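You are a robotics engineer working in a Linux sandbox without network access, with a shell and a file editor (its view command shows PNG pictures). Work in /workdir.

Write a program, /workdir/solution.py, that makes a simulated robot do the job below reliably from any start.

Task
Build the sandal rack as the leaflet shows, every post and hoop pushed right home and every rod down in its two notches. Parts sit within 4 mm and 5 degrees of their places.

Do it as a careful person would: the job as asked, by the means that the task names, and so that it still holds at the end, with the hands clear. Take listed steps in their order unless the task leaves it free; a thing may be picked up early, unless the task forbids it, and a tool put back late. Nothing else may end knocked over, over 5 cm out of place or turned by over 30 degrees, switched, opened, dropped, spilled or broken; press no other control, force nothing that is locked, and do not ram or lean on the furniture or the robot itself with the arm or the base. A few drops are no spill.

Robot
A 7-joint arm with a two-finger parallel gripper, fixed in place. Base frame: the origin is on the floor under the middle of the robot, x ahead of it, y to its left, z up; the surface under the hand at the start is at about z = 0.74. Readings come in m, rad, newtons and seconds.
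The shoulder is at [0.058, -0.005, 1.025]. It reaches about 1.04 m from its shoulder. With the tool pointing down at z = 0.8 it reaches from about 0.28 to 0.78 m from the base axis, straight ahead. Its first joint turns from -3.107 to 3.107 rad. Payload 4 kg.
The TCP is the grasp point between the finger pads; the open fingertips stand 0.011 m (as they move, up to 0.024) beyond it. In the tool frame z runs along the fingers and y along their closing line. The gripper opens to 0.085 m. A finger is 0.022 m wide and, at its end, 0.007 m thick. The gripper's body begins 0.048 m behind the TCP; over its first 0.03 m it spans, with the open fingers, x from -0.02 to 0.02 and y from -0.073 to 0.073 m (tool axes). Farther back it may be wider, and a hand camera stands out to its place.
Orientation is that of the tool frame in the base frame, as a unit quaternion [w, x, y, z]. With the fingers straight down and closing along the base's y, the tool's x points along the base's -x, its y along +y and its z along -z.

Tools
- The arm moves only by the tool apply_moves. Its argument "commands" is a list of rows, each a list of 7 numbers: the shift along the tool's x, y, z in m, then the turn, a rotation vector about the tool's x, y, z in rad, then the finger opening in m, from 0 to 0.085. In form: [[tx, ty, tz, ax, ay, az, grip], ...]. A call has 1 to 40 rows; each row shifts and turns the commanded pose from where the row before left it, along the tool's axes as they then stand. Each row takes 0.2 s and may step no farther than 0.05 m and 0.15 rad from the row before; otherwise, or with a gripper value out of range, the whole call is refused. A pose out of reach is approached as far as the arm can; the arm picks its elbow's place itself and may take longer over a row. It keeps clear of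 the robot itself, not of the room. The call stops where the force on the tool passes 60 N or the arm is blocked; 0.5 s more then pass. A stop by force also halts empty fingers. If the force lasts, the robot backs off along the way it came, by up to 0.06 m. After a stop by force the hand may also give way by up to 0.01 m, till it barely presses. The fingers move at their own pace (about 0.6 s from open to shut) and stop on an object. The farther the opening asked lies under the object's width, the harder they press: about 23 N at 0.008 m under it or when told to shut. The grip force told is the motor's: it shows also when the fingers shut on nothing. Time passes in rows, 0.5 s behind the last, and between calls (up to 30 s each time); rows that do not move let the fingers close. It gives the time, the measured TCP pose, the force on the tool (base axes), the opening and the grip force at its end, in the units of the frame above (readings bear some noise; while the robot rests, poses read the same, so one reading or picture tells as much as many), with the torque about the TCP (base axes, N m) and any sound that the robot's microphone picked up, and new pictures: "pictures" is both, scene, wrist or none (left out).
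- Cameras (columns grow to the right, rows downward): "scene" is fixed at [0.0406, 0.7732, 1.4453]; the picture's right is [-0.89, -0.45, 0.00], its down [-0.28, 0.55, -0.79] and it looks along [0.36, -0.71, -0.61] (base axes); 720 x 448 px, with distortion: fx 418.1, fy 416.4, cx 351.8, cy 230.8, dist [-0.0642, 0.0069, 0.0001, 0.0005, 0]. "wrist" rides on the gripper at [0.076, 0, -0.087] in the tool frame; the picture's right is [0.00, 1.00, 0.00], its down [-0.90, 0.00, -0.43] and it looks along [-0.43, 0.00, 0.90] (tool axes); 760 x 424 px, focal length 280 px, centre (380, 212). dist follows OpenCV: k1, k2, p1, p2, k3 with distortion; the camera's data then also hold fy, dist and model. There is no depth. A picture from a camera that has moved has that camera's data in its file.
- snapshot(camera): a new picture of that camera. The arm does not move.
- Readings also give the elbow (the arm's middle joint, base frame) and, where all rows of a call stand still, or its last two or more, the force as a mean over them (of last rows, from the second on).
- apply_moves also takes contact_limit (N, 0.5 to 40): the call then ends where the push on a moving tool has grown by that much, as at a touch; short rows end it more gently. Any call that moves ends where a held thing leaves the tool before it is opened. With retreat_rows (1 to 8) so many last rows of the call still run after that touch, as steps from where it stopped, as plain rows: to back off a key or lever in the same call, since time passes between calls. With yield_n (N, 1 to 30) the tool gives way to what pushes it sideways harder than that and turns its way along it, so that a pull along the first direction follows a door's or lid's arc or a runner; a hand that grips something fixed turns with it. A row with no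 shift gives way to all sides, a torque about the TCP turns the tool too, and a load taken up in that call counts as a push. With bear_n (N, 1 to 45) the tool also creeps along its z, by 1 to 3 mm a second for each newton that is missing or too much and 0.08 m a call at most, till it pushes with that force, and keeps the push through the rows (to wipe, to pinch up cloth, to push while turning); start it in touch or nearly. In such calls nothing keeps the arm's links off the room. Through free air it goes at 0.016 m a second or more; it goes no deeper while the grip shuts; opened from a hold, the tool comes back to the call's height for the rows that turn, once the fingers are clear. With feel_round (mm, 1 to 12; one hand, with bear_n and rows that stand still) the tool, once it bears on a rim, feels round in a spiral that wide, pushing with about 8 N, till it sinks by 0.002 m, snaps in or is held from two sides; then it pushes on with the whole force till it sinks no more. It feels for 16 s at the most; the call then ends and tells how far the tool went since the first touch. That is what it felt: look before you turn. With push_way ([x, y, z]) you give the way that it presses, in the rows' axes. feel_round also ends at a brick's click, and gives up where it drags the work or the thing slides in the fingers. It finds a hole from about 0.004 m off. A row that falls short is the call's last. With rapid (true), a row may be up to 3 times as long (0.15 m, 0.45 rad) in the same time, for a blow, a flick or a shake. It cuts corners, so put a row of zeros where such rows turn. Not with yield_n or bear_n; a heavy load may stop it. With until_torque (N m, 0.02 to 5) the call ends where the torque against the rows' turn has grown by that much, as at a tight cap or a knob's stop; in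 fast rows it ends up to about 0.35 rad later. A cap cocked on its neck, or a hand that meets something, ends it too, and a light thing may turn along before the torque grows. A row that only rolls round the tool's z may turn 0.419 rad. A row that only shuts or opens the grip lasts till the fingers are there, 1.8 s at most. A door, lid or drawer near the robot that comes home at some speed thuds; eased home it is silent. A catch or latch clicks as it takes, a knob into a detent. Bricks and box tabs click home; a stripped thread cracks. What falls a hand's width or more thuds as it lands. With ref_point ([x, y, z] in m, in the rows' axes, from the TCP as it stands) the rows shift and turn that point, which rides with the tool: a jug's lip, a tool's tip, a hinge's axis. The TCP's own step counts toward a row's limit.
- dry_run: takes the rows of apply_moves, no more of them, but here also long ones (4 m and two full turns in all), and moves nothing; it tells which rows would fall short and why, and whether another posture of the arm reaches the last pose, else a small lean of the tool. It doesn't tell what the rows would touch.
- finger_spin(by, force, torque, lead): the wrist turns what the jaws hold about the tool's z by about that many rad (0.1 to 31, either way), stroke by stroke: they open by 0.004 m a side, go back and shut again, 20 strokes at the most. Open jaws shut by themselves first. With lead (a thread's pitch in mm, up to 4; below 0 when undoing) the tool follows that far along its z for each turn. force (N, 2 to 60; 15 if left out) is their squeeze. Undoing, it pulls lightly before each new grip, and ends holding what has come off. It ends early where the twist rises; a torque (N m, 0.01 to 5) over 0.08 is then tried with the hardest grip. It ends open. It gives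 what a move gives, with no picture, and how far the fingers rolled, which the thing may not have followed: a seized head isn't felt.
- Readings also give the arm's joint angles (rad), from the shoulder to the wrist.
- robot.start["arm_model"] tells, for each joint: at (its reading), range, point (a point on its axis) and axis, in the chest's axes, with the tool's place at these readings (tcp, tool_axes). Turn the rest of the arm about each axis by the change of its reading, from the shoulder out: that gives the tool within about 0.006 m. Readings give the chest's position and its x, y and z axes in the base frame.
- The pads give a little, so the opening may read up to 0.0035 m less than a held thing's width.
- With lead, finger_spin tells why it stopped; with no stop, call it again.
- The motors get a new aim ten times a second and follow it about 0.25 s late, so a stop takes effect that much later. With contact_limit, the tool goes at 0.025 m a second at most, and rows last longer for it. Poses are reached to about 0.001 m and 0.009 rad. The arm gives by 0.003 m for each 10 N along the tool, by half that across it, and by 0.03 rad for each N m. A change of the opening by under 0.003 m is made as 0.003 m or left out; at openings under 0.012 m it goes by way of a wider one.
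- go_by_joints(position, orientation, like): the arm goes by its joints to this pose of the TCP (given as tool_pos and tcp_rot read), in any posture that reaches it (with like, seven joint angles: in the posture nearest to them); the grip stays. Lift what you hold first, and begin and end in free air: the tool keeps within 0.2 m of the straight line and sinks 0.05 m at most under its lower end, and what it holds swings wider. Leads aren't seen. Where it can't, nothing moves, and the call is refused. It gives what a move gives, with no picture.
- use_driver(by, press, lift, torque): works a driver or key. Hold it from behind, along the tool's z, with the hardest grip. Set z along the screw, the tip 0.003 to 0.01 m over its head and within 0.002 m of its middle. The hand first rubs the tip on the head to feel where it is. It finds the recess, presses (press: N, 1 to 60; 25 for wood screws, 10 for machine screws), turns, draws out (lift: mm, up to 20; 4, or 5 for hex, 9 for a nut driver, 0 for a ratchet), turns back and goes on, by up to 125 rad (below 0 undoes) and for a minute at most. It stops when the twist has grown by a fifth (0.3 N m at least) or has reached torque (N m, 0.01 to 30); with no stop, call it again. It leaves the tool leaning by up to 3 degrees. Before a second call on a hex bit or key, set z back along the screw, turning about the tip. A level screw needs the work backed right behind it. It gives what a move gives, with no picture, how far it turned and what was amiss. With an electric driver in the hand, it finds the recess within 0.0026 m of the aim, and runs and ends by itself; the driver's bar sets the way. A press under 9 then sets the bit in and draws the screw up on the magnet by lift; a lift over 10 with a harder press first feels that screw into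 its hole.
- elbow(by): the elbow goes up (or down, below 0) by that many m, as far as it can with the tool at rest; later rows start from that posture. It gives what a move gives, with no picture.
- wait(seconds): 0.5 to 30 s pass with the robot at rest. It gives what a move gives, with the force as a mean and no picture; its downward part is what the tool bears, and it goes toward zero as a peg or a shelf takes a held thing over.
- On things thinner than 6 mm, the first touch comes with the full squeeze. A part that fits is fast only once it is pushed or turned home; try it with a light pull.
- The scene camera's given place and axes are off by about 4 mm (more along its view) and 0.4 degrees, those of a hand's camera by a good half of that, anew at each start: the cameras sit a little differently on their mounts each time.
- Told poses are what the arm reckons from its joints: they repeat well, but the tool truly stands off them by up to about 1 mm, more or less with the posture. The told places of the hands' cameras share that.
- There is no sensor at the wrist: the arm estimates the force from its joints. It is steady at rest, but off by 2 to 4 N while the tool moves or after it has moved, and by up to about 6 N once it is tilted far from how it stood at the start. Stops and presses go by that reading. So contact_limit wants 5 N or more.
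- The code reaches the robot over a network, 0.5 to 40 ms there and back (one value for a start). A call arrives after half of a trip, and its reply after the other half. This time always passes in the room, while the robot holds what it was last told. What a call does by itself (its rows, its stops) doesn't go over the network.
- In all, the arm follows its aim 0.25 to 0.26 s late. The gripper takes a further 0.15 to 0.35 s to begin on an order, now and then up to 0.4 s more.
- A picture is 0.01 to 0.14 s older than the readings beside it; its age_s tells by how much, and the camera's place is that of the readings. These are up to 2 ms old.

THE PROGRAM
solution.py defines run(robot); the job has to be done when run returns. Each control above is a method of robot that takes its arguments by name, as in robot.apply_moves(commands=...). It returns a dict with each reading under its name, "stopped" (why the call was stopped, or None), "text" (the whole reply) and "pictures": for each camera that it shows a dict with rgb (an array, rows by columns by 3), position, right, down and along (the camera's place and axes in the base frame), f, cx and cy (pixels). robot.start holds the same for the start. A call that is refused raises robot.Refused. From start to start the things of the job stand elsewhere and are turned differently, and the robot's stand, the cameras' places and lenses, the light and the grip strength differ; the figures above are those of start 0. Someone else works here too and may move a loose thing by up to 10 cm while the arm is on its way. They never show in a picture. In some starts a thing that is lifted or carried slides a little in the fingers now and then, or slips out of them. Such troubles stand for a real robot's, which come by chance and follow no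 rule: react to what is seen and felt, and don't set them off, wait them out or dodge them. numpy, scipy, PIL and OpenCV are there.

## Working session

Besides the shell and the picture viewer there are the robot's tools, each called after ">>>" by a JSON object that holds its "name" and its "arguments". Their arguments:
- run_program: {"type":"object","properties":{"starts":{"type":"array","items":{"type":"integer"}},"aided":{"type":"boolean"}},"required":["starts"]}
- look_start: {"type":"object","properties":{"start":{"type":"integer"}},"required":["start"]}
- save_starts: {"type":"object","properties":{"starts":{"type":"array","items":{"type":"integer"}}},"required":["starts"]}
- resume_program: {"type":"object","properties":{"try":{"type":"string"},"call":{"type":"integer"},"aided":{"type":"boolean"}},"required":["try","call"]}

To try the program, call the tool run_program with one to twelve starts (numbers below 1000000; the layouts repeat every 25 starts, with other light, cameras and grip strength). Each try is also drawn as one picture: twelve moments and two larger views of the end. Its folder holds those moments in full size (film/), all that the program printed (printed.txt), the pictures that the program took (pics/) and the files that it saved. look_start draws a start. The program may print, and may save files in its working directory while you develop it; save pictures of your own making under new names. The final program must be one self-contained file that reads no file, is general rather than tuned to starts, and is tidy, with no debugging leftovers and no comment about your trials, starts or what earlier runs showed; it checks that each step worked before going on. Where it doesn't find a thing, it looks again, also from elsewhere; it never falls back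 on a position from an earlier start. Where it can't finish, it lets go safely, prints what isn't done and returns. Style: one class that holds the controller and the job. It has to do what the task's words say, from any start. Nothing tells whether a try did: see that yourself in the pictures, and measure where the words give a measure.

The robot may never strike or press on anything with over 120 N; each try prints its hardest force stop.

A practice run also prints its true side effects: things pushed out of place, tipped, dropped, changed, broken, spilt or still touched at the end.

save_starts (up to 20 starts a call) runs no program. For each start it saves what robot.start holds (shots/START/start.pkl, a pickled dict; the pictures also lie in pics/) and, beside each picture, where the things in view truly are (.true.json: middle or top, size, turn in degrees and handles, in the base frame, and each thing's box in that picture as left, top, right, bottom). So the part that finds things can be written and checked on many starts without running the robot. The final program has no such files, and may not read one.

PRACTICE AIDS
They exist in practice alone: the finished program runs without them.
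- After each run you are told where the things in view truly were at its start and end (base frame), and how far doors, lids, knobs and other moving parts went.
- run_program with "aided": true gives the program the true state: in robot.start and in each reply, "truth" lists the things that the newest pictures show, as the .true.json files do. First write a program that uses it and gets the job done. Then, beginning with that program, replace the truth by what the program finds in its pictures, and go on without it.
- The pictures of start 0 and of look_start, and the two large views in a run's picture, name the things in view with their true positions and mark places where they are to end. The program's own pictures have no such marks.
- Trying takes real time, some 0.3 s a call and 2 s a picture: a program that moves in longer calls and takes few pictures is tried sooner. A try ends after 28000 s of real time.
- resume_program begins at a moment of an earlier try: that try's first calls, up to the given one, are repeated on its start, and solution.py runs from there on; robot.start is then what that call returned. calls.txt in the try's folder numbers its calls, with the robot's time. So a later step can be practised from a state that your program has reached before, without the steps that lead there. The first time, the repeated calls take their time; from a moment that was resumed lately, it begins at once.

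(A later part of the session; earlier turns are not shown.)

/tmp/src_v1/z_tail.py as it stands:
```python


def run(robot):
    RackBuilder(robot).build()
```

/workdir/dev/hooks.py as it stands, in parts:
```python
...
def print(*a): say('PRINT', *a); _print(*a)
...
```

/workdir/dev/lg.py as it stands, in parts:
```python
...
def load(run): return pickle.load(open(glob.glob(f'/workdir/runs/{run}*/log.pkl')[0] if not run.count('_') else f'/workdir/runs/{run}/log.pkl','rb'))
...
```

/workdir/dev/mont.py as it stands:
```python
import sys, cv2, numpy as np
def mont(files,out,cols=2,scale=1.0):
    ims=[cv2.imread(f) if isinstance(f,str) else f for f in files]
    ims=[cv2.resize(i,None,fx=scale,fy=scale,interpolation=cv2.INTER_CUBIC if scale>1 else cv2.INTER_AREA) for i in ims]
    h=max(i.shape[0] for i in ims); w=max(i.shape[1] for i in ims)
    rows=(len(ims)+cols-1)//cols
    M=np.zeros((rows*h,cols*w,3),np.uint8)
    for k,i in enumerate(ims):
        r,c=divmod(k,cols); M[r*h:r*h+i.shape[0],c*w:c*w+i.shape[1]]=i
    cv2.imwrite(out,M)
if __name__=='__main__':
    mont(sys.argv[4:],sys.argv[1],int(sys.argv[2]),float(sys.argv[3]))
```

```bash
cd /workdir && cat src/f_job.py src/z_tail.py dev/hooks.py dev/build.sh dev/ed.py
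```

```text
    # ---------------------------------------------------------------- taking a part

    @staticmethod
    def backed_off(tool, way):
        """A pose upward from a grasp, along the faces of the pads."""
        return pose(way * unit(Z - tool[2, 1] * tool[:3, 1])) @ tool

    def take(self, slot):
        """Picks a part for the slot, after making sure that it still lies where it was seen."""
        parts = self.loose(slot.kind)
        in_the_way = [p for p in parts if (abs((inv(self.base.pose) @ p.pose)[:2, 3]) < (0.19, 0.115)).all()]
        plan = self.plan_grasp(in_the_way or parts, slot)
        part, self.grasp, self.jaws = plan.part, plan.grasp, plan.grasp.opening
        part.pose = part.pose @ plan.twin
        part.failures += 1
        view = self.travel(self.backed_off(part.pose @ self.grasp.tool, 0.07))
        seen = self.fit(part, [view], tuple(np.array(KIT[part.kind].play) / 3))
        if seen.share < 0.5 - 0.1 * min(part.failures, 3) or norm((seen.pose - part.pose)[:2, 3]) > 0.005:
            raise RuntimeError(f"a {part.kind} is not where it was")
        part.pose = self.fit(part, part.views + [view, view]).pose
        self.close_on(part)
        self.probe(raised(self.tool, 0.04), 30, 0.005, look=True)
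        if abs(self.gap - self.grasp.width) > 0.004:
            self.probe(raised(self.tool, -0.04), 8, 0.005)
            self.let_go()
            raise RuntimeError(f"a {part.kind} sat askew in the fingers")
        part.grip = self.fit(part, [self.view], (0, 0.001, 0, 0.007, 0, 0)).pose

    def close_on(self, part):
        """Lowers the fingers round a part and shuts them; backs away if they don't get it."""
        target = part.pose @ self.grasp.tool
        if self.grasp.opening < self.grasp.width + 0.01:
            self.settle(self.backed_off(target, 0.03), [tip_reach(self.gap) * Z])
        if self.probe(target, 8, 0.005):
            if self.stopped:
                self.move([raised(self.tool, 0.003)])
            self.set_jaws(0)
            if self.gap > self.grasp.width - 0.004:
                part.grip, self.held = self.squeezed(part.kind, inv(self.tool) @ part.pose), part
                return self.forget(part)
            self.set_jaws(self.grasp.opening)
        self.move(self.line(self.backed_off(self.tool, 0.06), 0.015))
        raise RuntimeError(f"the fingers did not get round a {part.kind}")

    def measure_grip(self):
        """Finds a held rail or hoop in the last picture: it may have slid or swung between the pads.

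        Chrome parts mirror too much of what is round them for this; their slide is found by touch.
        """
        part = self.held
        if KIT[part.kind].solids[0][1] != TEAL:
            return
        best = self.fit(part, [self.view], (0.0003, 0.0003, 0.0005, 0.003, 0.004, 0.002))
        best.evidence += 25
        for slide, swung in product((-0.008, 0, 0.008, 0.016, 0.024), (-0.2, 0, 0.2)):
            start = pose(-slide * self.tool[2, :3] * (1, 0, 1), swung * Y) @ part.grip
            match = self.fit(part, [self.view], (0.002, 0.0005, 0.003, 0.01, 0.06, 0.004), start)
            if match.evidence > max(best.evidence, 0):
                best = match
        part.grip = best.pose

    def let_go(self):
        part, self.held = self.held, None
        part.pose = self.tool @ part.grip
        self.things.append(part)
        self.set_jaws(self.grasp.release)
        self.move(self.line(self.backed_off(self.tool, 0.06), 0.015), look=True)
        return part

    def put_back(self):
        """Sets the held part down where it came from."""
        part = self.held
        self.travel(raised(part.pose @ inv(part.grip), 0.07))
        self.measure_grip()
        self.settle(raised(part.pose @ inv(part.grip), 0.03), moved(part.grip, KIT[part.kind].feet))
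        self.probe(raised(self.tool, -0.036), 6, 0.003)
        self.let_go()

    # ---------------------------------------------------------------- fitting a part

    def errors(self, slot, T, points):
        """How far points of a part at pose T are from where they belong."""
        return moved(T, points) - moved(self.base.pose @ slot.place, points)

    def heights(self, slot):
        """How far the feet of the held part are above their seats."""
        return self.errors(slot, self.tool @ self.held.grip, KIT[slot.kind].feet)[:, 2]

    def tool_over(self, slot, height, offset=0):
        return self.base.pose @ pose(height * Z + offset) @ slot.place @ inv(self.held.grip)

    def line_up(self, slot):
        """Brings the held part over its slot, and measures both on the way down."""
        _, place = self.placing(slot, self.held.grip, self.grasp.release, self.obstacles())
        if place is None:
            raise RuntimeError(f"the {slot.kind} is held in a way in which it can't be fitted")
        slot.place = place
        above = self.tool_over(slot, slot.depth + 0.045)
        beyond_camera = max(abs(moved(self.held.grip, KIT[slot.kind].feet)[:, 0]).max() - 0.08, 0)
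        views = [self.travel(pose(beyond_camera * unit(above[:3, 0] * (1, 1, 0))) @ above)]
        self.measure_grip()
        self.measure_rack(views)
        self.move(self.line(self.tool_over(slot, slot.depth + 0.04), 0.015))
        self.probe(self.tool_over(slot, slot.depth + 0.012), 6, 0.004, look=True)
        self.measure_grip()
        self.measure_rack(views + [self.view])

    def peck(self, slot, offset):
        """One try at the way in; tells whether the part went in and came to a stop on its seat."""
        self.settle(self.tool_over(slot, slot.depth + 0.003, offset), moved(self.held.grip, KIT[slot.kind].feet))
        self.probe(raised(self.tool, -0.011), 5, look=slot.kind in ("rail", "hoop"))
        self.measure_grip()
        if self.heights(slot).max() > slot.depth - 0.004:
            return False
        seat = raised(self.tool, -self.heights(slot).mean())
        self.probe(raised(seat, -0.008), 6 if slot.kind == "rod" else 12, 0.003, look=slot.kind in ("rail", "hoop"))
        borne = self.stopped or self.tool[2, 3] > seat[2, 3] - 0.0055
        self.measure_grip()
        return borne and self.heights(slot).max() < 0.35 * slot.depth

    def feel_rim(self, slot):
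        """Sets the held part lightly on the rim beside its slot, to learn how far down it hangs."""
        self.probe(raised(self.tool, slot.depth + 0.004), 20, 0.005)
        self.move(self.line(self.tool_over(slot, self.heights(slot).mean(), 0.012 * Y), 0.006))
        if self.probe(self.tool_over(slot, slot.depth - 0.025, 0.012 * Y), 5):
            raise RuntimeError(f"no rim was felt under a {slot.kind}")
        sag = self.heights(slot).mean() - slot.depth
        self.held.grip = inv(self.tool) @ raised(self.tool @ self.held.grip, -sag)

    def insert(self, slot):
        """Feels for the way into the slot, at places ever farther from where it was seen."""
        for count, offset in enumerate(PECKS_ALONG if slot.kind == "rod" else PECKS_ROUND):
            if self.peck(slot, offset):
                return
            if count % 7 == 0:
                self.feel_rim(slot)
            self.probe(raised(self.tool, 0.008 + max(slot.depth - self.heights(slot).min(), 0)), 20, 0.005, look=True)
            self.measure_grip()
            self.measure_rack([self.view])
        raise RuntimeError(f"a {slot.kind} would not go in")

    def inspect(self, slot, part):
        """Measures a fitted part from two sides; gives how far it is aside and how far it stands proud."""
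        tops, first = KIT[part.kind].tops, self.view
        radius, bearing, height = to_polar(pose(moved(self.base.pose @ slot.place, tops).mean(0)) @ DOWN)[:3]
        spin = to_polar(self.tool)[5]
        part.views = [first, self.travel(from_polar(radius, bearing, height + 0.1, spin=spin - np.sign(spin) * PI / 2))]
        self.measure_rack(part.views)
        starts = [raised(self.base.pose @ slot.place, share * slot.depth) for share in (0, 0.5, 1)]
        match = max((self.fit(part, part.views, start=start) for start in starts), key=lambda m: m.evidence)
        if match.share < 0.5:
            return np.inf, np.inf
        part.pose = match.pose
        errors = self.errors(slot, part.pose, tops)
        return norm(errors[:, :2].mean(0)), errors[:, 2].max()

    def press(self, part, hand):
        """Pushes on the top of a part with the shut fingertips, the hand turned as given."""
        self.jaws = 0
        fingertip = moved(hand, (-0.011 * np.clip(20 * hand[2, 0], -1, 1), 0, tip_reach(0)))
        for top in moved(part.pose, KIT[part.kind].tops):
            touch = pose(top - fingertip) @ hand
            self.travel(raised(touch, 0.01))
            self.probe(raised(touch, -0.03), 35)
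            self.move(self.line(raised(self.tool, 0.04), 0.015), look=True)

    def fill(self, slot):
        """Takes a part, fits it and checks it. One that sits wrong counts as loose, and is taken again."""
        if not self.held:
            self.take(slot)
        self.line_up(slot)
        self.insert(slot)
        hand = self.tool
        part = self.let_go()
        aside, proud = self.inspect(slot, part)
        if proud > 0.002 and aside < 0.004 and part.kind != "rod":
            self.press(part, hand)
            aside, proud = self.inspect(slot, part)
        slot.sure = aside < 0.0038 and proud < 0.003
        if not slot.sure and part.failures < 3:
            raise RuntimeError(f"a {part.kind} does not sit right")
        slot.part = part

    # ---------------------------------------------------------------- the job

    def build(self):
        """Fills slot after slot. At the start, after a setback and at the end it looks at everything anew."""
        setbacks, known = 0, False
        for _ in range(3 * len(self.slots)):
            try:
                if not self.base or setbacks > 1:
                    self.unfold()
                if self.held and setbacks > 1:
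                    self.put_back()
                if not known:
                    self.take_stock()
                slot = next((slot for slot in self.slots if not slot.part), None)
                if not slot:
                    return
                self.fill(slot)
                setbacks, known = 0, not all(slot.part for slot in self.slots)
            except (RuntimeError, self.robot.Refused) as trouble:
                print(f"Setback: {trouble}.")
                setbacks, known = setbacks + 1, False
                if setbacks > 6:
                    return

    def finish(self):
        """Leaves the hand empty and clear of everything, and tells what is not done."""
        for step in (self.put_back, self.set_down, self.rise):
            try:
                if self.held or step == self.rise:
                    step()
            except (RuntimeError, self.robot.Refused) as trouble:
                print(f"Setback: {trouble}.")
        for slot in self.slots:
            if not slot.part or not slot.sure:
                print(f"Not {'confirmed' if slot.part else 'done'}: a {slot.kind} of step {slot.step}.")
        if all(slot.part and slot.sure for slot in self.slots):
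            print("The rack is built.")

    def set_down(self):
        """Lowers the held part onto whatever is under it."""
        self.probe(raised(self.tool, self.table - self.tool[2, 3]), 6, 0.004)
        self.let_go()


def run(robot):
    builder = RackBuilder(robot)
    try:
        builder.build()
    finally:
        builder.finish()


# ======== dev hooks
import pickle, time, traceback, os
np.set_printoptions(suppress=True, precision=1, linewidth=200)
LOG = dict(views=[], fits=[], events=[], truth=[])
OUT = []
def say(*a): OUT.append(' '.join(map(str, a)))
_print = print
def print(*a): say('PRINT', *a); _print(*a)
def d6(A, B): return np.r_[(A - B)[:3, 3] * 1e3, rotvec(A @ inv(B)) * 1e3].round(1).tolist()
def wrap(name, after=None, before=None):
    f = getattr(RackBuilder, name)
    def g(s, *a, **k):
        c = before(s, *a, **k) if before else None
        r = f(s, *a, **k)
        if after: after(s, c, r, *a, **k)
        return r
    setattr(RackBuilder, name, g)
def a_read(s, c, r, reply):
    s.reply = reply; s.calls = getattr(s, 'calls', -1) + 1
    p = (reply.get('pictures') or {}).get('wrist')
    if p:
        s.view.id = len(LOG['views'])
        LOG['views'].append(dict(jpg=cv2.imencode('.jpg', p['rgb'], [cv2.IMWRITE_JPEG_QUALITY, 97, cv2.IMWRITE_JPEG_SAMPLING_FACTOR, cv2.IMWRITE_JPEG_SAMPLING_FACTOR_444])[1], told=s.view.told, tool=s.view.tool, gap=s.gap, f=p['f'], centre=s.view.centre, call=s.calls,
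            held=s.held and (s.held.kind, s.held.grip), truth=reply.get('truth')))
    snd = [l for l in reply['text'].split('\n') if 'sound' in l or 'heard' in l or 'microphone' in l]
    if snd: say('    SOUND', s.calls, snd)
    if reply['stopped'] and 'as was asked' not in reply['stopped']: say('    STOP', s.calls, reply['stopped'][:200], np.array(reply['joint angles']), reply['tool_pos'], reply['wrist_force'], reply['finger_gap'])
wrap('read', a_read)
def a_fit(s, c, r, part, views, play=None, start=None, riders=()):
    ev = r.evidence; r = (r.pose, r.share); s.allfits = getattr(s, 'allfits', {}); s.allfits[r[0].tobytes()] = (round(r[1], 2), int(ev))
    if not getattr(s, 'quiet', 0):
        LOG['fits'].append(dict(kind=part.kind, views=[v.id for v in views], play=play, start=c, result=r, held=part is s.held, mount=s.mount, table=s.table, riders=[(x.part.kind, x.place) for x in riders],
            things=[(t.kind, t.pose, t is part or any(x.part is t for x in riders)) for t in s.things], grip=s.held and s.held.grip))
        say('    fit', len(LOG['fits']) - 1, part.kind, [v.id for v in views][-3:], d6(r[0], c), round(r[1], 2), ev)
wrap('fit', a_fit, lambda s, part, views, play=None, start=None, riders=(): start if start is not None else part.grip if part is s.held else part.pose)
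def hush(s, *a, **k): s.quiet = getattr(s, 'quiet', 0) + 1; return s.held and s.held.grip
def a_find(s, c, r, kind, views, count, poses=None):
    s.quiet -= 1
    if count: say('  find', kind, count, [(t.pose[:3, 3] * 1e3).round().astype(int).tolist() + [float(x) for x in s.allfits[t.pose.tobytes()]] for t in r], 'views', views[0].id)
wrap('find', a_find, hush)
def a_mount(s, c, r, views): s.quiet -= 1; say('  mount', r, d6(s.mount, np.eye(4)), s.base.pose[:3, 3] * 1e3)
wrap('solve_mount', a_mount, hush)
def a_grip(s, c, r, *a):
    s.quiet -= 1
    if s.held.kind in ('post', 'rod'): return
    LOG['events'].append(dict(what='grip', kind=s.held.kind, view=s.view.id, before=c, after=s.held.grip, mount=s.mount, things=[(t.kind, t.pose) for t in s.things]))
    f = KIT[s.held.kind].feet
    say('    grip v', s.view.id, d6(s.held.grip, c), 'feet', ((moved(s.held.grip, f) - moved(c, f)) * 1e3).round(1).tolist(), *s.allfits[s.held.grip.tobytes()])
wrap('measure_grip', a_grip, hush)
def a_probe(s, c, r, target, force, *a, **k): say('    probe', s.calls, force, 'left', (s.tool - target)[:3, 3] * 1e3, 'z', round(s.tool[2, 3] * 1e3, 1), 'F', s.reply['wrist_force'], 'stop' if s.stopped else '', 'gap', s.gap)
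wrap('probe', a_probe)
def a_settle(s, c, r, target, points): say('    settle', s.calls - c, ((moved(s.tool, points) - moved(target, points)) * 1e3).round(1).tolist())
wrap('settle', a_settle, lambda s, *a: s.calls)
def a_plan(s, c, r, *a):
    T = r.part.pose @ r.twin @ r.grasp.tool
    say('    plan', r.part.pose[:3, 3] * 1e3, 'g', r.grasp.cost, 'cost', round(r.cost, 1), 'tilt', round(np.degrees(np.arccos(min(1, -T[2, 2])))), np.array(posture(T)[1]))
wrap('plan_grasp', a_plan)
def b_fill(s, slot):
    i = [x is slot for x in s.slots].index(True)
    if i >= STOP_AT: raise KeyboardInterrupt
    say('SLOT', i, slot.kind, 'call', s.calls, 'view', len(LOG['views']), 't', s.reply['time'])
wrap('fill', None, b_fill)
def a_peck(s, c, r, slot, offset):
    say('  peck', offset * 1e3, s.heights(slot) * 1e3, bool(r)); s.pecks = getattr(s, 'pecks', 0) + (not r)
wrap('peck', a_peck)
def a_rim(s, c, r, slot): say('  rim', d6(s.held.grip, c))
wrap('feel_rim', a_rim, lambda s, slot: s.held.grip)
def a_inspect(s, c, r, slot, part):
    say('  inspect', np.array(r) * 1e3)
    s.marks = getattr(s, 'marks', []) + [f'{slot.kind[:2]}{r[0] * 1e3:.1f}/{r[1] * 1e3:.1f}' + (f'[{s.pecks}]' if s.pecks else '')]; s.pecks = 0
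    T = s.reply.get('truth') or []
    for t in T:
        if t['name'] == 'rack base' or t['name'].endswith(slot.kind) and norm(np.array(t['centre']) - part.pose[:3, 3]) < 0.04: say('    TRUE', t['name'], t['centre'], t['yaw'], t['tilt'], t['foot_top_z'])
wrap('inspect', a_inspect)
def run(robot):
    t0 = time.time(); s = RackBuilder(robot)
    try: s.build(); s.finish()
    except KeyboardInterrupt: pass
    except BaseException: say(traceback.format_exc()); print(traceback.format_exc()[-500:])
    print('filled', sum(bool(x.part) for x in s.slots), 'calls', s.calls, 'views', len(LOG['views']), 'real', round(time.time() - t0), 'cpu', round(time.process_time()), *getattr(s, 'marks', []))
    open('trace.txt', 'w').write('\n'.join(OUT) + '\n'); pickle.dump(LOG, open('log.pkl', 'wb'))
#!/bin/bash
# usage: build.sh [STOP_AT]  (dev build with hooks) | build.sh final
cd /workdir; cat src/*.py > solution.py
if [ "$1" != final ]; then cat dev/hooks.py >> solution.py; echo "STOP_AT = ${1:-99}" >> solution.py; fi
python3 -c "import ast;ast.parse(open('solution.py').read());exec(open('solution.py').read())"; wc -l solution.py
def sub(p,a,b):
    p='/workdir/'+p; s=open(p).read(); assert s.count(a)>=1,(p,a); open(p,'w').write(s.replace(a,b))
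def between(p,a,b,new):
    p='/workdir/'+p; s=open(p).read(); i=s.index(a); j=s.index(b,i) if b else len(s); open(p,'w').write(s[:i]+new+s[j:])
A,B,C,D,E,F,H='src/a_head.py','src/b_move.py','src/c_see.py','src/d_find.py','src/e_plan.py','src/f_job.py','dev/hooks.py'
```

```bash
cd /workdir && cat dev/lg.py dev/t9.py dev/t10.py dev/off.py; ls runs/013_start13; head -c 5000 runs/013_start13/trace.txt
```

```text
"""usage: lg.py RUN item... ; item = vN (view) | fN (fit overlay, last view; fN.k = k-th view) | gN (grip overlay at view N). opts: s=scale c=cols crop=WxH"""
from off import *
def load(run): return pickle.load(open(glob.glob(f'/workdir/runs/{run}*/log.pkl')[0] if not run.count('_') else f'/workdir/runs/{run}/log.pkl','rb'))
def view(L,i,held=None):
    d=L['views'][i]; im=cv2.GaussianBlur(cv2.imdecode(d['jpg'],1).astype(np.float32),(0,0),0.7)
    if held is None and d['held']: held=Record(kind=d['held'][0],grip=d['held'][1])
    return Record(told=d['told'],tool=d['tool'],image=im,level=float(np.median(im)),f=d['f'],centre=d['centre'],size=np.array(im.shape[1::-1]),gap=d['gap'],held=held,id=i)
def state(L,n):
    F=L['fits'][n]; b=blank(); b.mount=F['mount']; b.table=F['table']; b.things=[Record(kind=k,pose=T) for k,T,own in F['things'] if not own]
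    part=Record(kind=F['kind'],pose=F['result'][0]); return b,part,[view(L,i) for i in F['views']],F
def gstate(L,n):
    E=[e for e in L['events'] if e['view']==n][0]; b=blank(); b.mount=E['mount']; b.things=[Record(kind=k,pose=T) for k,T in E['things']]
    b.held=Record(kind=E['kind'],grip=E['before']); b.view=view(L,n,b.held); b.tool=b.view.tool; return b,E
if __name__=='__main__':
    L=load(sys.argv[1]); o=dict(a.split('=') for a in sys.argv[2:] if '=' in a); s=float(o.get('s',1)); crop=tuple(map(int,o['crop'].split('x'))) if 'crop' in o else None; ims=[]
    for a in sys.argv[2:]:
        if '=' in a: continue
        if '_' in a: L=load(a); continue
        if a[0]=='v': im=cv2.resize(cv2.imdecode(L['views'][int(a[1:])]['jpg'],1)[:,:,::-1].copy(),None,fx=s,fy=s)
        if a[0]=='f':
            n,k=(a[1:]+'.-1').split('.')[:2]; b,p,V,F=state(L,int(n)); im=draw(b,[(p,p.pose)]+[(Record(kind=kk),p.pose@T) for kk,T in F['riders']],V[int(k)],s,crop=crop)
        if a[0]=='g': b,E=gstate(L,int(a[1:])); im=draw(b,[(b.held,E['after'])],b.view,s,held=True,crop=crop)
        im=im.copy(); cv2.putText(im,a,(5,20),0,0.7,(255,0,255),2); ims.append(im)
    mont(ims,'/workdir/pics/a.png',int(o.get('c',2)))
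from off import *
for st in range(25):
    TT={}
    for c in('scene','wrist'):
        for t in json.load(open(f'/workdir/shots/{st}/pics/000_{c}.true.json'))['things']: TT[(t['name'],tuple(t['centre']))]=t
    b=blank(); b.things=[Record(kind=k,pose=T,failures=0) for k,T in (truepose(t) for t in TT.values() if t['name'] in('rack base','short post','side rail','shelf rod','end hoop'))]
    b.base=[t for t in b.things if t.kind=='base'][0]
    c=np.mean([t.pose[:3,3] for t in b.things if t.kind=='post'],0); b.things.append(Record(kind='post stand',pose=pose((c[0],c[1],.74),PI/2*Z)))
    out=[];t0=time.time()
    for kind,depth,places in STEPS:
        for place in places:
            slot=Record(kind=kind,depth=depth*MM,place=place)
            parts=[t for t in b.things if t.kind==kind and not hasattr(t,'done')]
            if not parts: parts=[Record(kind=kind,failures=0,pose=pose((0.5,0.55,0.757) if kind=='rod' else (0.7,0.42,0.816),PI/2*Z))]; b.things+=parts
            try: p=b.plan_grasp(parts,slot)
            except RuntimeError as e: out.append(f'FAIL {kind} {parts[0].pose[:2,3]}'); part=parts[0]
            else:
                part=p.part; T=part.pose@p.twin@p.grasp.tool; g=b.squeezed(kind,inv(p.grasp.tool)); c2,pl=b.placing(slot,g,p.grasp.opening,p.cloud); P=b.base.pose@pl@inv(g)
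                c1=b.crowding(T,p.grasp.opening,p.cloud)
                if p.cost+c1+c2>3.5 and kind!='hoop': out.append(f'{kind}[g{p.grasp.cost:.1f} s{p.cost-p.grasp.cost:.1f} c{c1:.1f} p{c2:.1f} tilt{np.degrees(np.arccos(-T[2,2])):.0f}/{np.degrees(np.arccos(min(1,-P[2,2]))):.0f} w{np.round(posture(P)[1],1)}]')
            part.pose=b.base.pose@place; part.done=1
    print(st,f'{time.time()-t0:.0f}s',*out)
from off import *
for st in (14,17,18,21,523,1011):
    L=pickle.load(open(f'/workdir/runs/009_start{st}/log.pkl','rb'))
    b=RackBuilder(Record(start=L['start']))
    V={k:mkview(o['pictures']['wrist']) for k,o in L.items()}; SV=[V[f'sv{i}'] for i in range(8)]
    print(st,[round(float(s),2) for s,T in b.guesses('base',SV)[:4]])
    seq=iter(SV+[V[f'ca{i}'] for i in range(4)]); b.travel=lambda T: next(seq)
    F={}; f0=b.fit
    def fit(*a,**k): r=f0(*a,**k); F[r.pose.tobytes()]=f'{r.share*100:.0f}/{r.evidence}'; return r
    b.fit=fit
    t=time.time(); b.take_stock(); print('  ',round(time.time()-t),' '.join(f'{t.kind[:2]}{F.get(t.pose.tobytes())}' for t in b.things))
import sys,pickle,time,json
sys.path.insert(0,'/workdir/dev')
from mont import mont
import glob
exec(''.join(open(f).read() for f in sorted(glob.glob('/workdir/src/[a-y]_*.py'))))
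np.set_printoptions(suppress=True,precision=2,linewidth=170)
CAMT=np.eye(4); CAMT[:3,3]=[0.0757,0,-0.0872]; CAMT[:3,:3]=Rotation.from_matrix(np.array([[0,1,0],[-0.9027,0,-0.4303],[-0.4303,0,0.9027]]).T).as_matrix()
def mkview(w,gap=0.085,held=None):
    T=np.eye(4); T[:3,:3]=Rotation.from_matrix(np.array([w['right'],w['down'],w['along']]).T).as_matrix(); T[:3,3]=w['position']
    im=cv2.GaussianBlur(w['rgb'].astype(np.float32),(0,0),0.7)
    return Record(told=T,tool=T@inv(CAMT),image=im,level=float(np.median(im)),f=w['f'],centre=np.array([w['cx'],w['cy']])-0.5,size=np.array(im.shape[1::-1]),gap=gap,held=held)
def blank():
    b=RackBuilder.__new__(RackBuilder); b.mount=np.eye(4); b.things=[]; b.held=None; b.random=np.random.default_rng(0); b.table=0.74; return b
def draw(b,parts,view,scale=2,held=False,crop=None):
    im=cv2.resize(np.clip(view.image*min(2,120/view.level),0,255).astype(np.uint8)[:,:,::-1],None,fx=scale,fy=scale,interpolation=cv2.INTER_CUBIC); A=[]
    for part,T in parts:
        e=b.edge_profiles(part,view.tool@T if held else T,view,3)
        if not e: continue
        o,w=b.nearest_edges(e.strength); A.append(e.spots)
        for s,oo,ww in zip(e.spots,o,w): cv2.circle(im,tuple(np.round((s+0.5)*scale-0.5).astype(int).tolist()),1,(0,255,255) if ww>0.25 and abs(oo)<1 else (0,0,255),-1)
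    if crop and A:
        c=(np.vstack(A).mean(0)*scale).astype(int); x=np.clip(c[0]-crop[0]//2,0,im.shape[1]-crop[0]); y=np.clip(c[1]-crop[1]//2,0,im.shape[0]-crop[1]); im=im[y:y+crop[1],x:x+crop[0]]
    return im
def truepose(t):
    k={'rack base':'base','short post':'post','side rail':'rail','shelf rod':'rod','end hoop':'hoop'}[t['name']]
    c=np.array(t['centre'],float); yaw=np.radians(t['yaw']+(90 if k in('rail','hoop') else 0))
    if k=='base': c[2]=0.74
    if k=='hoop': c[2]=t['foot_top_z'][1]-0.008
    return k,(pose(c)@UPRIGHT if k=='post' else pose(c,(0,0,yaw)))
calls.txt
film
film.png
log.pkl
pics
printed.txt
solution.py
trace.txt
    fit 0 base [6, 7, 8] [0.7, -0.4, 0.0, 0.0, 0.0, 2.0] 0.75 1058
  mount True [0.9, -1.1, -1.0, 0.1, 4.0, 0.8] [501.7 -66.6 740.5]
  mount True [0.9, -1.1, -1.0, 0.0, 4.0, 0.8] [501.7 -66.6 740.5]
  find eight posts 1 [[361, -469, 741, 0.78, 1016.0]] views 1
  find post 8 [[387, -394, 807, 0.85, 192.0], [388, -444, 807, 0.82, 177.0], [333, -545, 806, 0.81, 104.0], [334, -394, 807, 0.8, 114.0], [388, -494, 807, 0.73, 118.0], [332, -496, 806, 0.72, 101.0], [387, -545, 806, 0.71, 91.0], [334, -443, 807, 0.65, 68.0]] views 1
  find hoop 2 [[634, 352, 816, 0.83, 722.0], [684, 352, 816, 0.8, 632.0]] views 1
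  find rail 4 [[531, -512, 763, 0.9, 1017.0], [620, -321, 762, 0.9, 1179.0], [643, -421, 762, 0.89, 972.0], [723, -615, 762, 0.88, 453.0]] views 1
  find rod 6 [[277, 321, 747, 0.84, 161.0], [363, 342, 757, 0.75, 163.0], [542, 342, 756, 0.72, 246.0], [495, 342, 757, 0.71, 204.0], [452, 342, 757, 0.7, 188.0], [407, 342, 757, 0.64, 117.0]] views 1
    fit 1 post [6, 7, 8] [-0.0, -0.0, 0.0, -0.8, 0.7, 0.0] 0.85 192
    fit 2 post [6, 7, 8] [-0.0, -0.0, 0.0, -0.1, 0.5, -0.0] 0.82 179
    fit 3 post [6, 7, 8] [-0.4, -0.4, -0.1, -6.8, 6.2, 0.1] 0.81 106
    fit 4 post [6, 7, 8] [0.1, 0.1, 0.0, 2.4, -1.7, -0.0] 0.78 106
    fit 5 post [6, 7, 8] [0.1, 0.0, -0.0, 0.5, -1.7, 0.0] 0.72 110
    fit 6 post [6, 7, 8] [-0.0, 0.1, 0.0, -2.6, 0.8, 0.0] 0.74 82
    fit 7 post [6, 7, 8] [-0.4, 0.1, 0.1, 1.0, 5.6, -0.1] 0.69 85
    fit 8 post [6, 7, 8] [0.1, 0.3, -0.0, 3.4, -1.8, -0.0] 0.65 68
SLOT 0 post call 13 view 13 t 49.9
    plan [ 332.7 -545.   805.7] g 0 cost 0.0 tilt 1 [-0.   1.1 -0.3]
    fit 9 post [13] [0.6, 1.6, -0.2, 6.0, -8.5, -0.1] 0.88 105
    fit 10 post [8, 13, 13] [0.8, 1.7, 0.8, 17.1, -7.9, -0.3] 0.84 308
    probe 15 8 left [-0.6 -0.3  0.8] z 853.5 F [-0.5, -0.2, 0.6]  gap 0.0364
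    probe 17 30 left [-0.4  0.2 -0.5] z 893.0 F [0.6, -1.6, 1.0]  gap 0.016
    fit 11 post [14] [0.0, -0.3, -0.0, 3.7, -0.0, 0.0] 0.8 114
    probe 19 10 left [-0.6  0.4 -0. ] z 923.5 F [0.3, -1.7, -0.2]  gap 0.016
    fit 12 base [15] [-0.3, 0.5, 0.0, 0.0, 0.0, -1.0] 0.72 170
    probe 21 6 left [0.4 0.5 0. ] z 890.5 F [-0.1, 0.1, 1.2]  gap 0.016
    fit 13 base [15, 16] [0.0, 0.0, 0.0, 0.0, 0.0, -0.5] 0.72 341
    probe 22 6 left [-0.2  0.1 -0.2] z 881.3 F [0.1, 0.3, 1.4]  gap 0.016
    settle 1 [[0.4, 0.0, -0.2]]
    probe 23 5 left [-0.4  0.1  0.8] z 871.1 F [-0.3, -1.1, 1.4]  gap 0.016
    probe 24 12 left [ 1.8 -0.8  7.8] z 852.3 F [-2.1, 0.0, 12.9]  gap 0.016
  peck [0. 0. 0.] [-0.2] True
    fit 14 base [17, 18] [0.5, -0.6, 0.0, 0.0, 0.0, 4.3] 0.79 434
    fit 15 post [17, 18] [0.4, -0.2, -0.2, -0.6, -3.8, -0.0] 0.86 196
    fit 16 post [17, 18] [0.4, -0.2, -13.0, -0.2, -2.5, -0.0] 0.86 194
    fit 17 post [17, 18] [0.3, -0.3, -6.3, 2.8, -2.4, -0.0] 0.5 5
  inspect [ 0.2 -0.2]
    TRUE rack base [0.502, -0.068, 0.755] -87.0 0 [0.74, 0.771]
    TRUE short post [0.596, -0.223, 0.805] -65.0 0 [0.745, 0.865]
SLOT 1 post call 27 view 19 t 119.7
    plan [ 387.  -545.2  805.9] g 0 cost 0.1 tilt 1 [-0.   1.2  0.2]
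    probe 29 10 left [-0.6  0.6 -0.1] z 921.8 F [1.2, -1.6, 0.5]  gap 0.0364
    fit 18 post [19] [0.8, 1.1, 0.2, 1.5, -8.3, 0.1] 0.89 108
    fit 19 post [8, 19, 19] [0.8, 1.9, 0.7, 19.4, -8.0, -0.1] 0.82 309
    probe 30 8 left [ 0.3 -0.6  0.9] z 853.6 F [0.2, -0.5, 0.6]  gap 0.0364
    probe 32 30 left [-0.4 -0.1 -0.4] z 893.4 F [-0.9, -1.4, 0.5]  gap 0.016
    fit 20 post [20] [0.0, -0.1, -0.0, -4.0, 0.0, -0.0] 0.75 95
    probe 34 10 left [ 0.2 -0.2 -0.1] z 923.7 F [-0.1, -1.1, 0.7]  gap 0.016
    fit 21 base [21] [0.7, -0.3, 0.0, 0.0, 0.0, -1.9] 0.75 188
    probe 36 6 left [-0.4  0.2 -0.4] z 890.4 F [0.1, -1.0, 1.3]  gap 0.016
    fit 22 base [21, 22] [0.1, 0.3, 0.0, 0.0, 0.0, -0.6] 0.72 325
    probe 37 6 left [ 0.1 -0.8 -0.2] z 881.6 F [-0.5, -0.9, 0.9]  gap 0.016
    settle 1 [[0.1, -0.5, -0.2]]
    probe 38 5 left [ 0.3  0.6 -0.1] z 870.5 F [-1.3, -0.9, 0.0]  gap 0.016
    probe 40 12 left [ 0.8 -0.5  7.7] z 852.5 F [-1.7, 0.5, 0.5] stop gap 0.016
  peck [0. 0. 0.] [-0.3] True
    fit 23 base [23, 24] [0.5, -0.2, 0.0, 0.0, 0.0, 4.5] 0.74 262
    fit 24 post [23, 24] [0.1, 0.0, 0.5, 0.4, 6.5, 0.0] 0.86 194
    fit 25 post [23, 24] [0.2, 0.1, -0.2, -2.5, 4.1, -0.0] 0.52 15
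    fit 26 post [23, 24] [0.3, 0.0, -5.7, -1.8, 4.0, -0.0] 0.53 20
  inspect [0.5 0.5]
    TRUE rack base [0.503, -0.068, 0.755] -87.0 0 [0.74, 0.771]
    TRUE short post [0.427, -0.233, 0.805] -65.0 0 [0.745, 0.865]
SLOT 2 post call 43 view 25 t 159.6
    plan [ 387.6 -443.9  806.9] g 0 cost 0.0 tilt 0 [ 0.   1.  -0.2]
    probe 45 10 left [-0.4  0.8 -0.1] z 922.9 F [-0.2, -0.6, 1.0]  gap 0.0364
    fit 27 post [25] [0.4, 0.3, -0.3, 2.0, -1.5, 0.0] 0.75 72
    fit 28 post [8, 25, 25] [0.5, 0.3, -0.1, 4.3, -3.3, 0.0] 0.79 329
    probe 46 8 left [ 1.  -0.7  0.2] z 853.2 F [0.3, 0.1, 1.2]  gap 0.0364
    probe 48 30 left [-0.5 -0.2 -0.5] z 892.9 F [0.2, -0.7, -0.2]  gap 0.016
    fit 29 post [26] [0.0, -0.0, -0.0, -3.4, 0.0, 0.0] 0.63 55
   
```

View /workdir/start0/pics/000_scene.png

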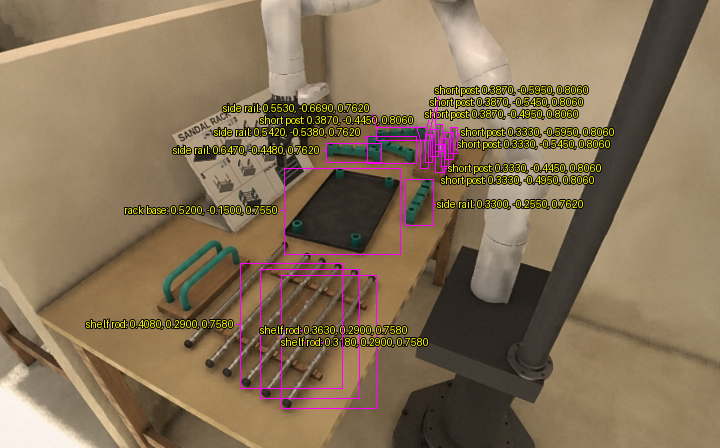

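```bash
cd /workdir && for s in 0 13 16 23; do echo "== $s"; cat runs/013_start$s/printed.txt | cut -c1-400; done; grep -n "plan\|PRINT\|SLOT" runs/013_start13/trace.txt | sed -n 30,70p
```

```text
== 0
Setback: a rod slipped out of the fingers.
Setback: something is in the hand's way.
Setback: something is in the hand's way.
Setback: something is in the hand's way.
Setback: something is in the hand's way.
Setback: something is in the hand's way.
Setback: something is in the hand's way.
Not done: a post of step 2.
Not done: a rod of step 4.
Not done: a rod of step 4.
Not done: a rod of step 4.
Not done: a post of step 5.
Not done: a post of step 5.
Not done: a post of step 5.
Not done: a post of step 5.
Not done: a rail of step 6.
Not done: a rail of step 6.
Not done: a rod of step 7.
Not done: a rod of step 7.
Not done: a rod of step 7.
Not done: a hoop of step 8.
Not done: a hoop of step 8.
filled 5 calls 280 views 142 real 818 cpu 183 po0.0/-0.3 po0.3/-0.7 po0.4/-0.9 po0.3/-1.0 ra0.2/-0.3 ra0.2/-0.5
== 13
Setback: a rod does not sit right.
Setback: a rail sat askew in the fingers.
Setback: a rail sat askew in the fingers.
Setback: the fingers did not get round a post.
Setback: no post lies where it can be taken.
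Setback: no post lies where it can be taken.
Setback: no post lies where it can be taken.
Setback: no post lies where it can be taken.
Not done: a post of step 5.
Not done: a rail of step 6.
Not done: a rod of step 7.
Not done: a rod of step 7.
Not done: a rod of step 7.
Not done: a hoop of step 8.
Not done: a hoop of step 8.
filled 13 calls 368 views 180 real 1011 cpu 213 po0.2/-0.2 po0.5/0.5 po1.0/0.8 po0.2/-0.5 ra0.1/0.0 ra0.3/-0.4[1] ro1.8/0.6 ro0.3/0.2 ro1.6/4.1 ro1.7/-0.1 po0.4/-0.6 po1.0/-0.0[1] po0.4/-0.5 po0.5/-0.2 ra0.3/-0.3
== 16
Setback: a rail does not sit right.
Setback: no rail lies where it can be taken.
Setback: no rail lies where it can be taken.
Setback: no rail lies where it can be taken.
Setback: no rail lies where it can be taken.
Setback: no rail lies where it can be taken.
Setback: no rail lies where it can be taken.
Not done: a rail of step 6.
Not done: a rod of step 7.
Not done: a rod of step 7.
Not done: a rod of step 7.
Not done: a hoop of step 8.
Not done: a hoop of step 8.
filled 14 calls 327 views 166 real 955 cpu 216 po0.6/1.1 po0.4/0.0 po0.3/0.2 po0.4/0.7 ra0.3/-0.1 ra0.2/-0.3 ro1.9/0.0 ro2.1/0.3 ro1.0/-0.3 po0.4/-0.2 po0.2/0.8 po0.6/-0.2 po0.7/0.3 ra0.3/-0.3 rainf/inf
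== 23
Setback: a rod does not sit right.
Setback: a rod does not sit right.
Setback: no post lies where it can be taken.
Setback: no post lies where it can be taken.
Setback: no post lies where it can be taken.
Setback: no post lies where it can be taken.
Setback: no post lies where it can be taken.
Setback: no post lies where it can be taken.
Setback: no post lies where it can be taken.
Not done: a post of step 5.
filled 19 calls 567 views 257 real 1547 cpu 309 po0.4/0.1 po0.6/0.8[8] po0.3/0.9 po0.8/0.8 ra0.5/-0.5[1] ra0.9/0.7 ro0.7/-0.5 ro2.0/0.7 ro6.5/3.3 ro4.5/3.9 ro3.3/2.7 po0.9/1.0 po2.0/1.8 po0.8/0.7 po1.3/1.8 ra1.1/0.5[1] ra0.6/0.2 ro0.9/-1.1 ro0.1/-0.1 ro0.4/-0.4 ho1.4/2.7 ho0.1/-0.4 ho0.3/-0.4[1]
395:SLOT 13 rail call 268 view 114 t 770.5
396:    plan [ 530.6 -512.3  762.4] g 0.2 cost 0.6 tilt 12 [ 0.2  1.1 -1.3]
422:SLOT 14 rail call 283 view 122 t 820.7
423:    plan [ 722.6 -615.7  761.6] g 10.6 cost 13.6 tilt 43 [ 0.7  0.8 -1.8]
430:PRINT Setback: a rail sat askew in the fingers.
453:SLOT 14 rail call 299 view 133 t 879.2
454:    plan [ 723.6 -618.3  763.7] g 5.2 cost 10.2 tilt 39 [-0.2  0.6 -0.9]
461:PRINT Setback: a rail sat askew in the fingers.
484:SLOT 10 post call 317 view 144 t 958.4
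485:    plan [705.9 -90.  758.9] g 2 cost 5.7 tilt 54 [-0.9  1.4  2.2]
490:PRINT Setback: the fingers did not get round a post.
514:SLOT 10 post call 333 view 154 t 1030.6
515:PRINT Setback: no post lies where it can be taken.
538:SLOT 10 post call 345 view 163 t 1081.4
539:PRINT Setback: no post lies where it can be taken.
561:SLOT 10 post call 355 view 171 t 1123.5
562:PRINT Setback: no post lies where it can be taken.
585:SLOT 10 post call 367 view 180 t 1168.7
586:PRINT Setback: no post lies where it can be taken.
587:PRINT Not done: a post of step 5.
588:PRINT Not done: a rail of step 6.
589:PRINT Not done: a rod of step 7.
590:PRINT Not done: a rod of step 7.
591:PRINT Not done: a rod of step 7.
592:PRINT Not done: a hoop of step 8.
593:PRINT Not done: a hoop of step 8.
594:PRINT filled 13 calls 368 views 180 real 1011 cpu 213 po0.2/-0.2 po0.5/0.5 po1.0/0.8 po0.2/-0.5 ra0.1/0.0 ra0.3/-0.4[1] ro1.8/0.6 ro0.3/0.2 ro1.6/4.1 ro1.7/-0.1 po0.4/-0.6 po1.0/-0.0[1] po0.4/-0.5 po0.5/-0.2 ra0.3/-0.3
```

```bash
cd /workdir && python3 - <<'E'
import json,numpy as np
for st in range(25):
    TT={}
    for c in('scene','wrist'):
        for t in json.load(open(f'/workdir/shots/{st}/pics/000_{c}.true.json'))['things']: TT[(t['name'],tuple(t['centre']))]=t
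    r=[t for t in TT.values() if t['name']=='side rail']
    b=[t for t in TT.values() if t['name']=='rack base'][0]
    out=[]
    for t in r:
        x,y=t['centre'][:2]; rad=np.hypot(x-.06,y); be=np.degrees(np.arctan2(y,x-.06)); rel=(t['yaw']+90-be+90)%180-90
        out.append(f"({x:.2f},{y:.2f}) r{rad:.2f} rel{rel:.0f}")
    print(st,b['centre'][:2],b['yaw'],*out,sep=' | ')
E
```

```text
0 | [0.52, -0.15] | -83.0 | (0.33,-0.26) r0.37 rel-43 | (0.65,-0.45) r0.74 rel51 | (0.54,-0.54) r0.72 rel37 | (0.55,-0.67) r0.83 rel-89
1 | [0.483, -0.064] | -97.0 | (0.67,-0.32) r0.69 rel33 | (0.49,-0.43) r0.61 rel8 | (0.39,-0.32) r0.45 rel48 | (0.70,-0.49) r0.81 rel77
2 | [0.489, -0.085] | -72.0 | (0.66,-0.42) r0.73 rel31 | (0.70,-0.18) r0.67 rel-75 | (0.60,-0.49) r0.73 rel51 | (0.57,-0.60) r0.79 rel60
3 | [0.537, -0.11] | -83.0 | (0.62,-0.36) r0.66 rel39 | (0.64,-0.43) r0.72 rel41 | (0.68,-0.54) r0.82 rel26 | (0.51,-0.61) r0.76 rel-56
4 | [0.458, -0.058] | 94.0 | (0.63,-0.31) r0.65 rel22 | (0.55,-0.41) r0.65 rel55 | (0.45,-0.58) r0.69 rel62 | (0.61,-0.57) r0.79 rel-40
5 | [0.42, -0.029] | 13.0 | (0.32,-0.63) r0.68 rel64 | (0.43,-0.33) r0.49 rel48 | (0.49,-0.47) r0.64 rel89 | (0.58,-0.62) r0.81 rel72
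6 | [0.505, -0.081] | -101.0 | (0.76,-0.57) r0.90 rel15 | (0.56,-0.43) r0.66 rel35 | (0.54,-0.51) r0.70 rel53 | (0.40,-0.61) r0.70 rel49
7 | [0.474, 0.02] | 1.0 | (0.42,-0.14) r0.39 rel20 | (0.54,-0.34) r0.59 rel57 | (0.57,-0.45) r0.68 rel36 | (0.64,-0.58) r0.82 rel61
8 | [0.468, -0.114] | -87.0 | (0.54,-0.34) r0.59 rel38 | (0.55,-0.66) r0.82 rel78 | (0.55,-0.47) r0.67 rel53 | (0.54,-0.55) r0.73 rel34
9 | [0.484, -0.128] | -90.0 | (0.58,-0.38) r0.64 rel45 | (0.58,-0.45) r0.69 rel41 | (0.56,-0.55) r0.75 rel62 | (0.47,-0.67) r0.79 rel84
10 | [0.49, -0.077] | -101.0 | (0.59,-0.32) r0.62 rel29 | (0.59,-0.39) r0.66 rel35 | (0.62,-0.47) r0.73 rel45 | (0.55,-0.60) r0.78 rel2
11 | [0.398, -0.167] | 87.0 | (0.54,-0.41) r0.63 rel52 | (0.48,-0.49) r0.64 rel50 | (0.49,-0.59) r0.73 rel58 | (0.51,-0.74) r0.87 rel64
12 | [0.472, -0.082] | 177.0 | (0.43,-0.34) r0.50 rel39 | (0.65,-0.53) r0.79 rel45 | (0.60,-0.43) r0.69 rel13 | (0.71,-0.62) r0.90 rel35
13 | [0.502, -0.068] | -87.0 | (0.62,-0.32) r0.65 rel33 | (0.64,-0.42) r0.72 rel23 | (0.72,-0.62) r0.90 rel61 | (0.53,-0.51) r0.70 rel62
14 | [0.506, -0.103] | -81.0 | (0.67,-0.37) r0.72 rel15 | (0.32,-0.20) r0.33 rel-43 | (0.51,-0.48) r0.66 rel76 | (0.55,-0.60) r0.78 rel44
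15 | [0.488, -0.065] | -97.0 | (0.56,-0.54) r0.74 rel42 | (0.58,-0.37) r0.64 rel-4 | (0.55,-0.48) r0.68 rel45 | (0.52,-0.63) r0.78 rel75
16 | [0.459, -0.028] | 7.0 | (0.48,-0.28) r0.50 rel36 | (0.62,-0.37) r0.67 rel21 | (0.63,-0.60) r0.83 rel40 | (0.53,-0.49) r0.68 rel65
17 | [0.465, -0.138] | -86.0 | (0.26,-0.29) r0.36 rel-34 | (0.64,-0.54) r0.79 rel38 | (0.43,-0.48) r0.61 rel-28 | (0.59,-0.41) r0.67 rel50
18 | [0.471, 0.026] | -79.0 | (0.51,-0.22) r0.50 rel20 | (0.72,-0.28) r0.72 rel22 | (0.61,-0.43) r0.70 rel-83 | (0.40,-0.52) r0.62 rel72
19 | [0.49, -0.123] | -96.0 | (0.49,-0.38) r0.58 rel51 | (0.55,-0.48) r0.69 rel32 | (0.67,-0.67) r0.90 rel-29 | (0.36,-0.69) r0.75 rel65
20 | [0.457, -0.009] | -90.0 | (0.62,-0.27) r0.62 rel47 | (0.44,-0.34) r0.51 rel-47 | (0.70,-0.42) r0.76 rel63 | (0.63,-0.57) r0.81 rel38
21 | [0.414, -0.12] | -97.0 | (0.52,-0.36) r0.58 rel41 | (0.51,-0.52) r0.69 rel54 | (0.38,-0.44) r0.54 rel-33 | (0.50,-0.67) r0.80 rel43
22 | [0.489, -0.086] | -84.0 | (0.48,-0.34) r0.55 rel53 | (0.64,-0.41) r0.71 rel36 | (0.50,-0.48) r0.65 rel52 | (0.61,-0.62) r0.83 rel-28
23 | [0.447, -0.04] | -177.0 | (0.55,-0.38) r0.62 rel36 | (0.55,-0.58) r0.76 rel34 | (0.66,-0.71) r0.94 rel23
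24 | [0.498, -0.016] | 91.0 | (0.46,-0.28) r0.49 rel44 | (0.66,-0.39) r0.71 rel47 | (0.66,-0.20) r0.63 rel-63 | (0.51,-0.53) r0.69 rel-3
```

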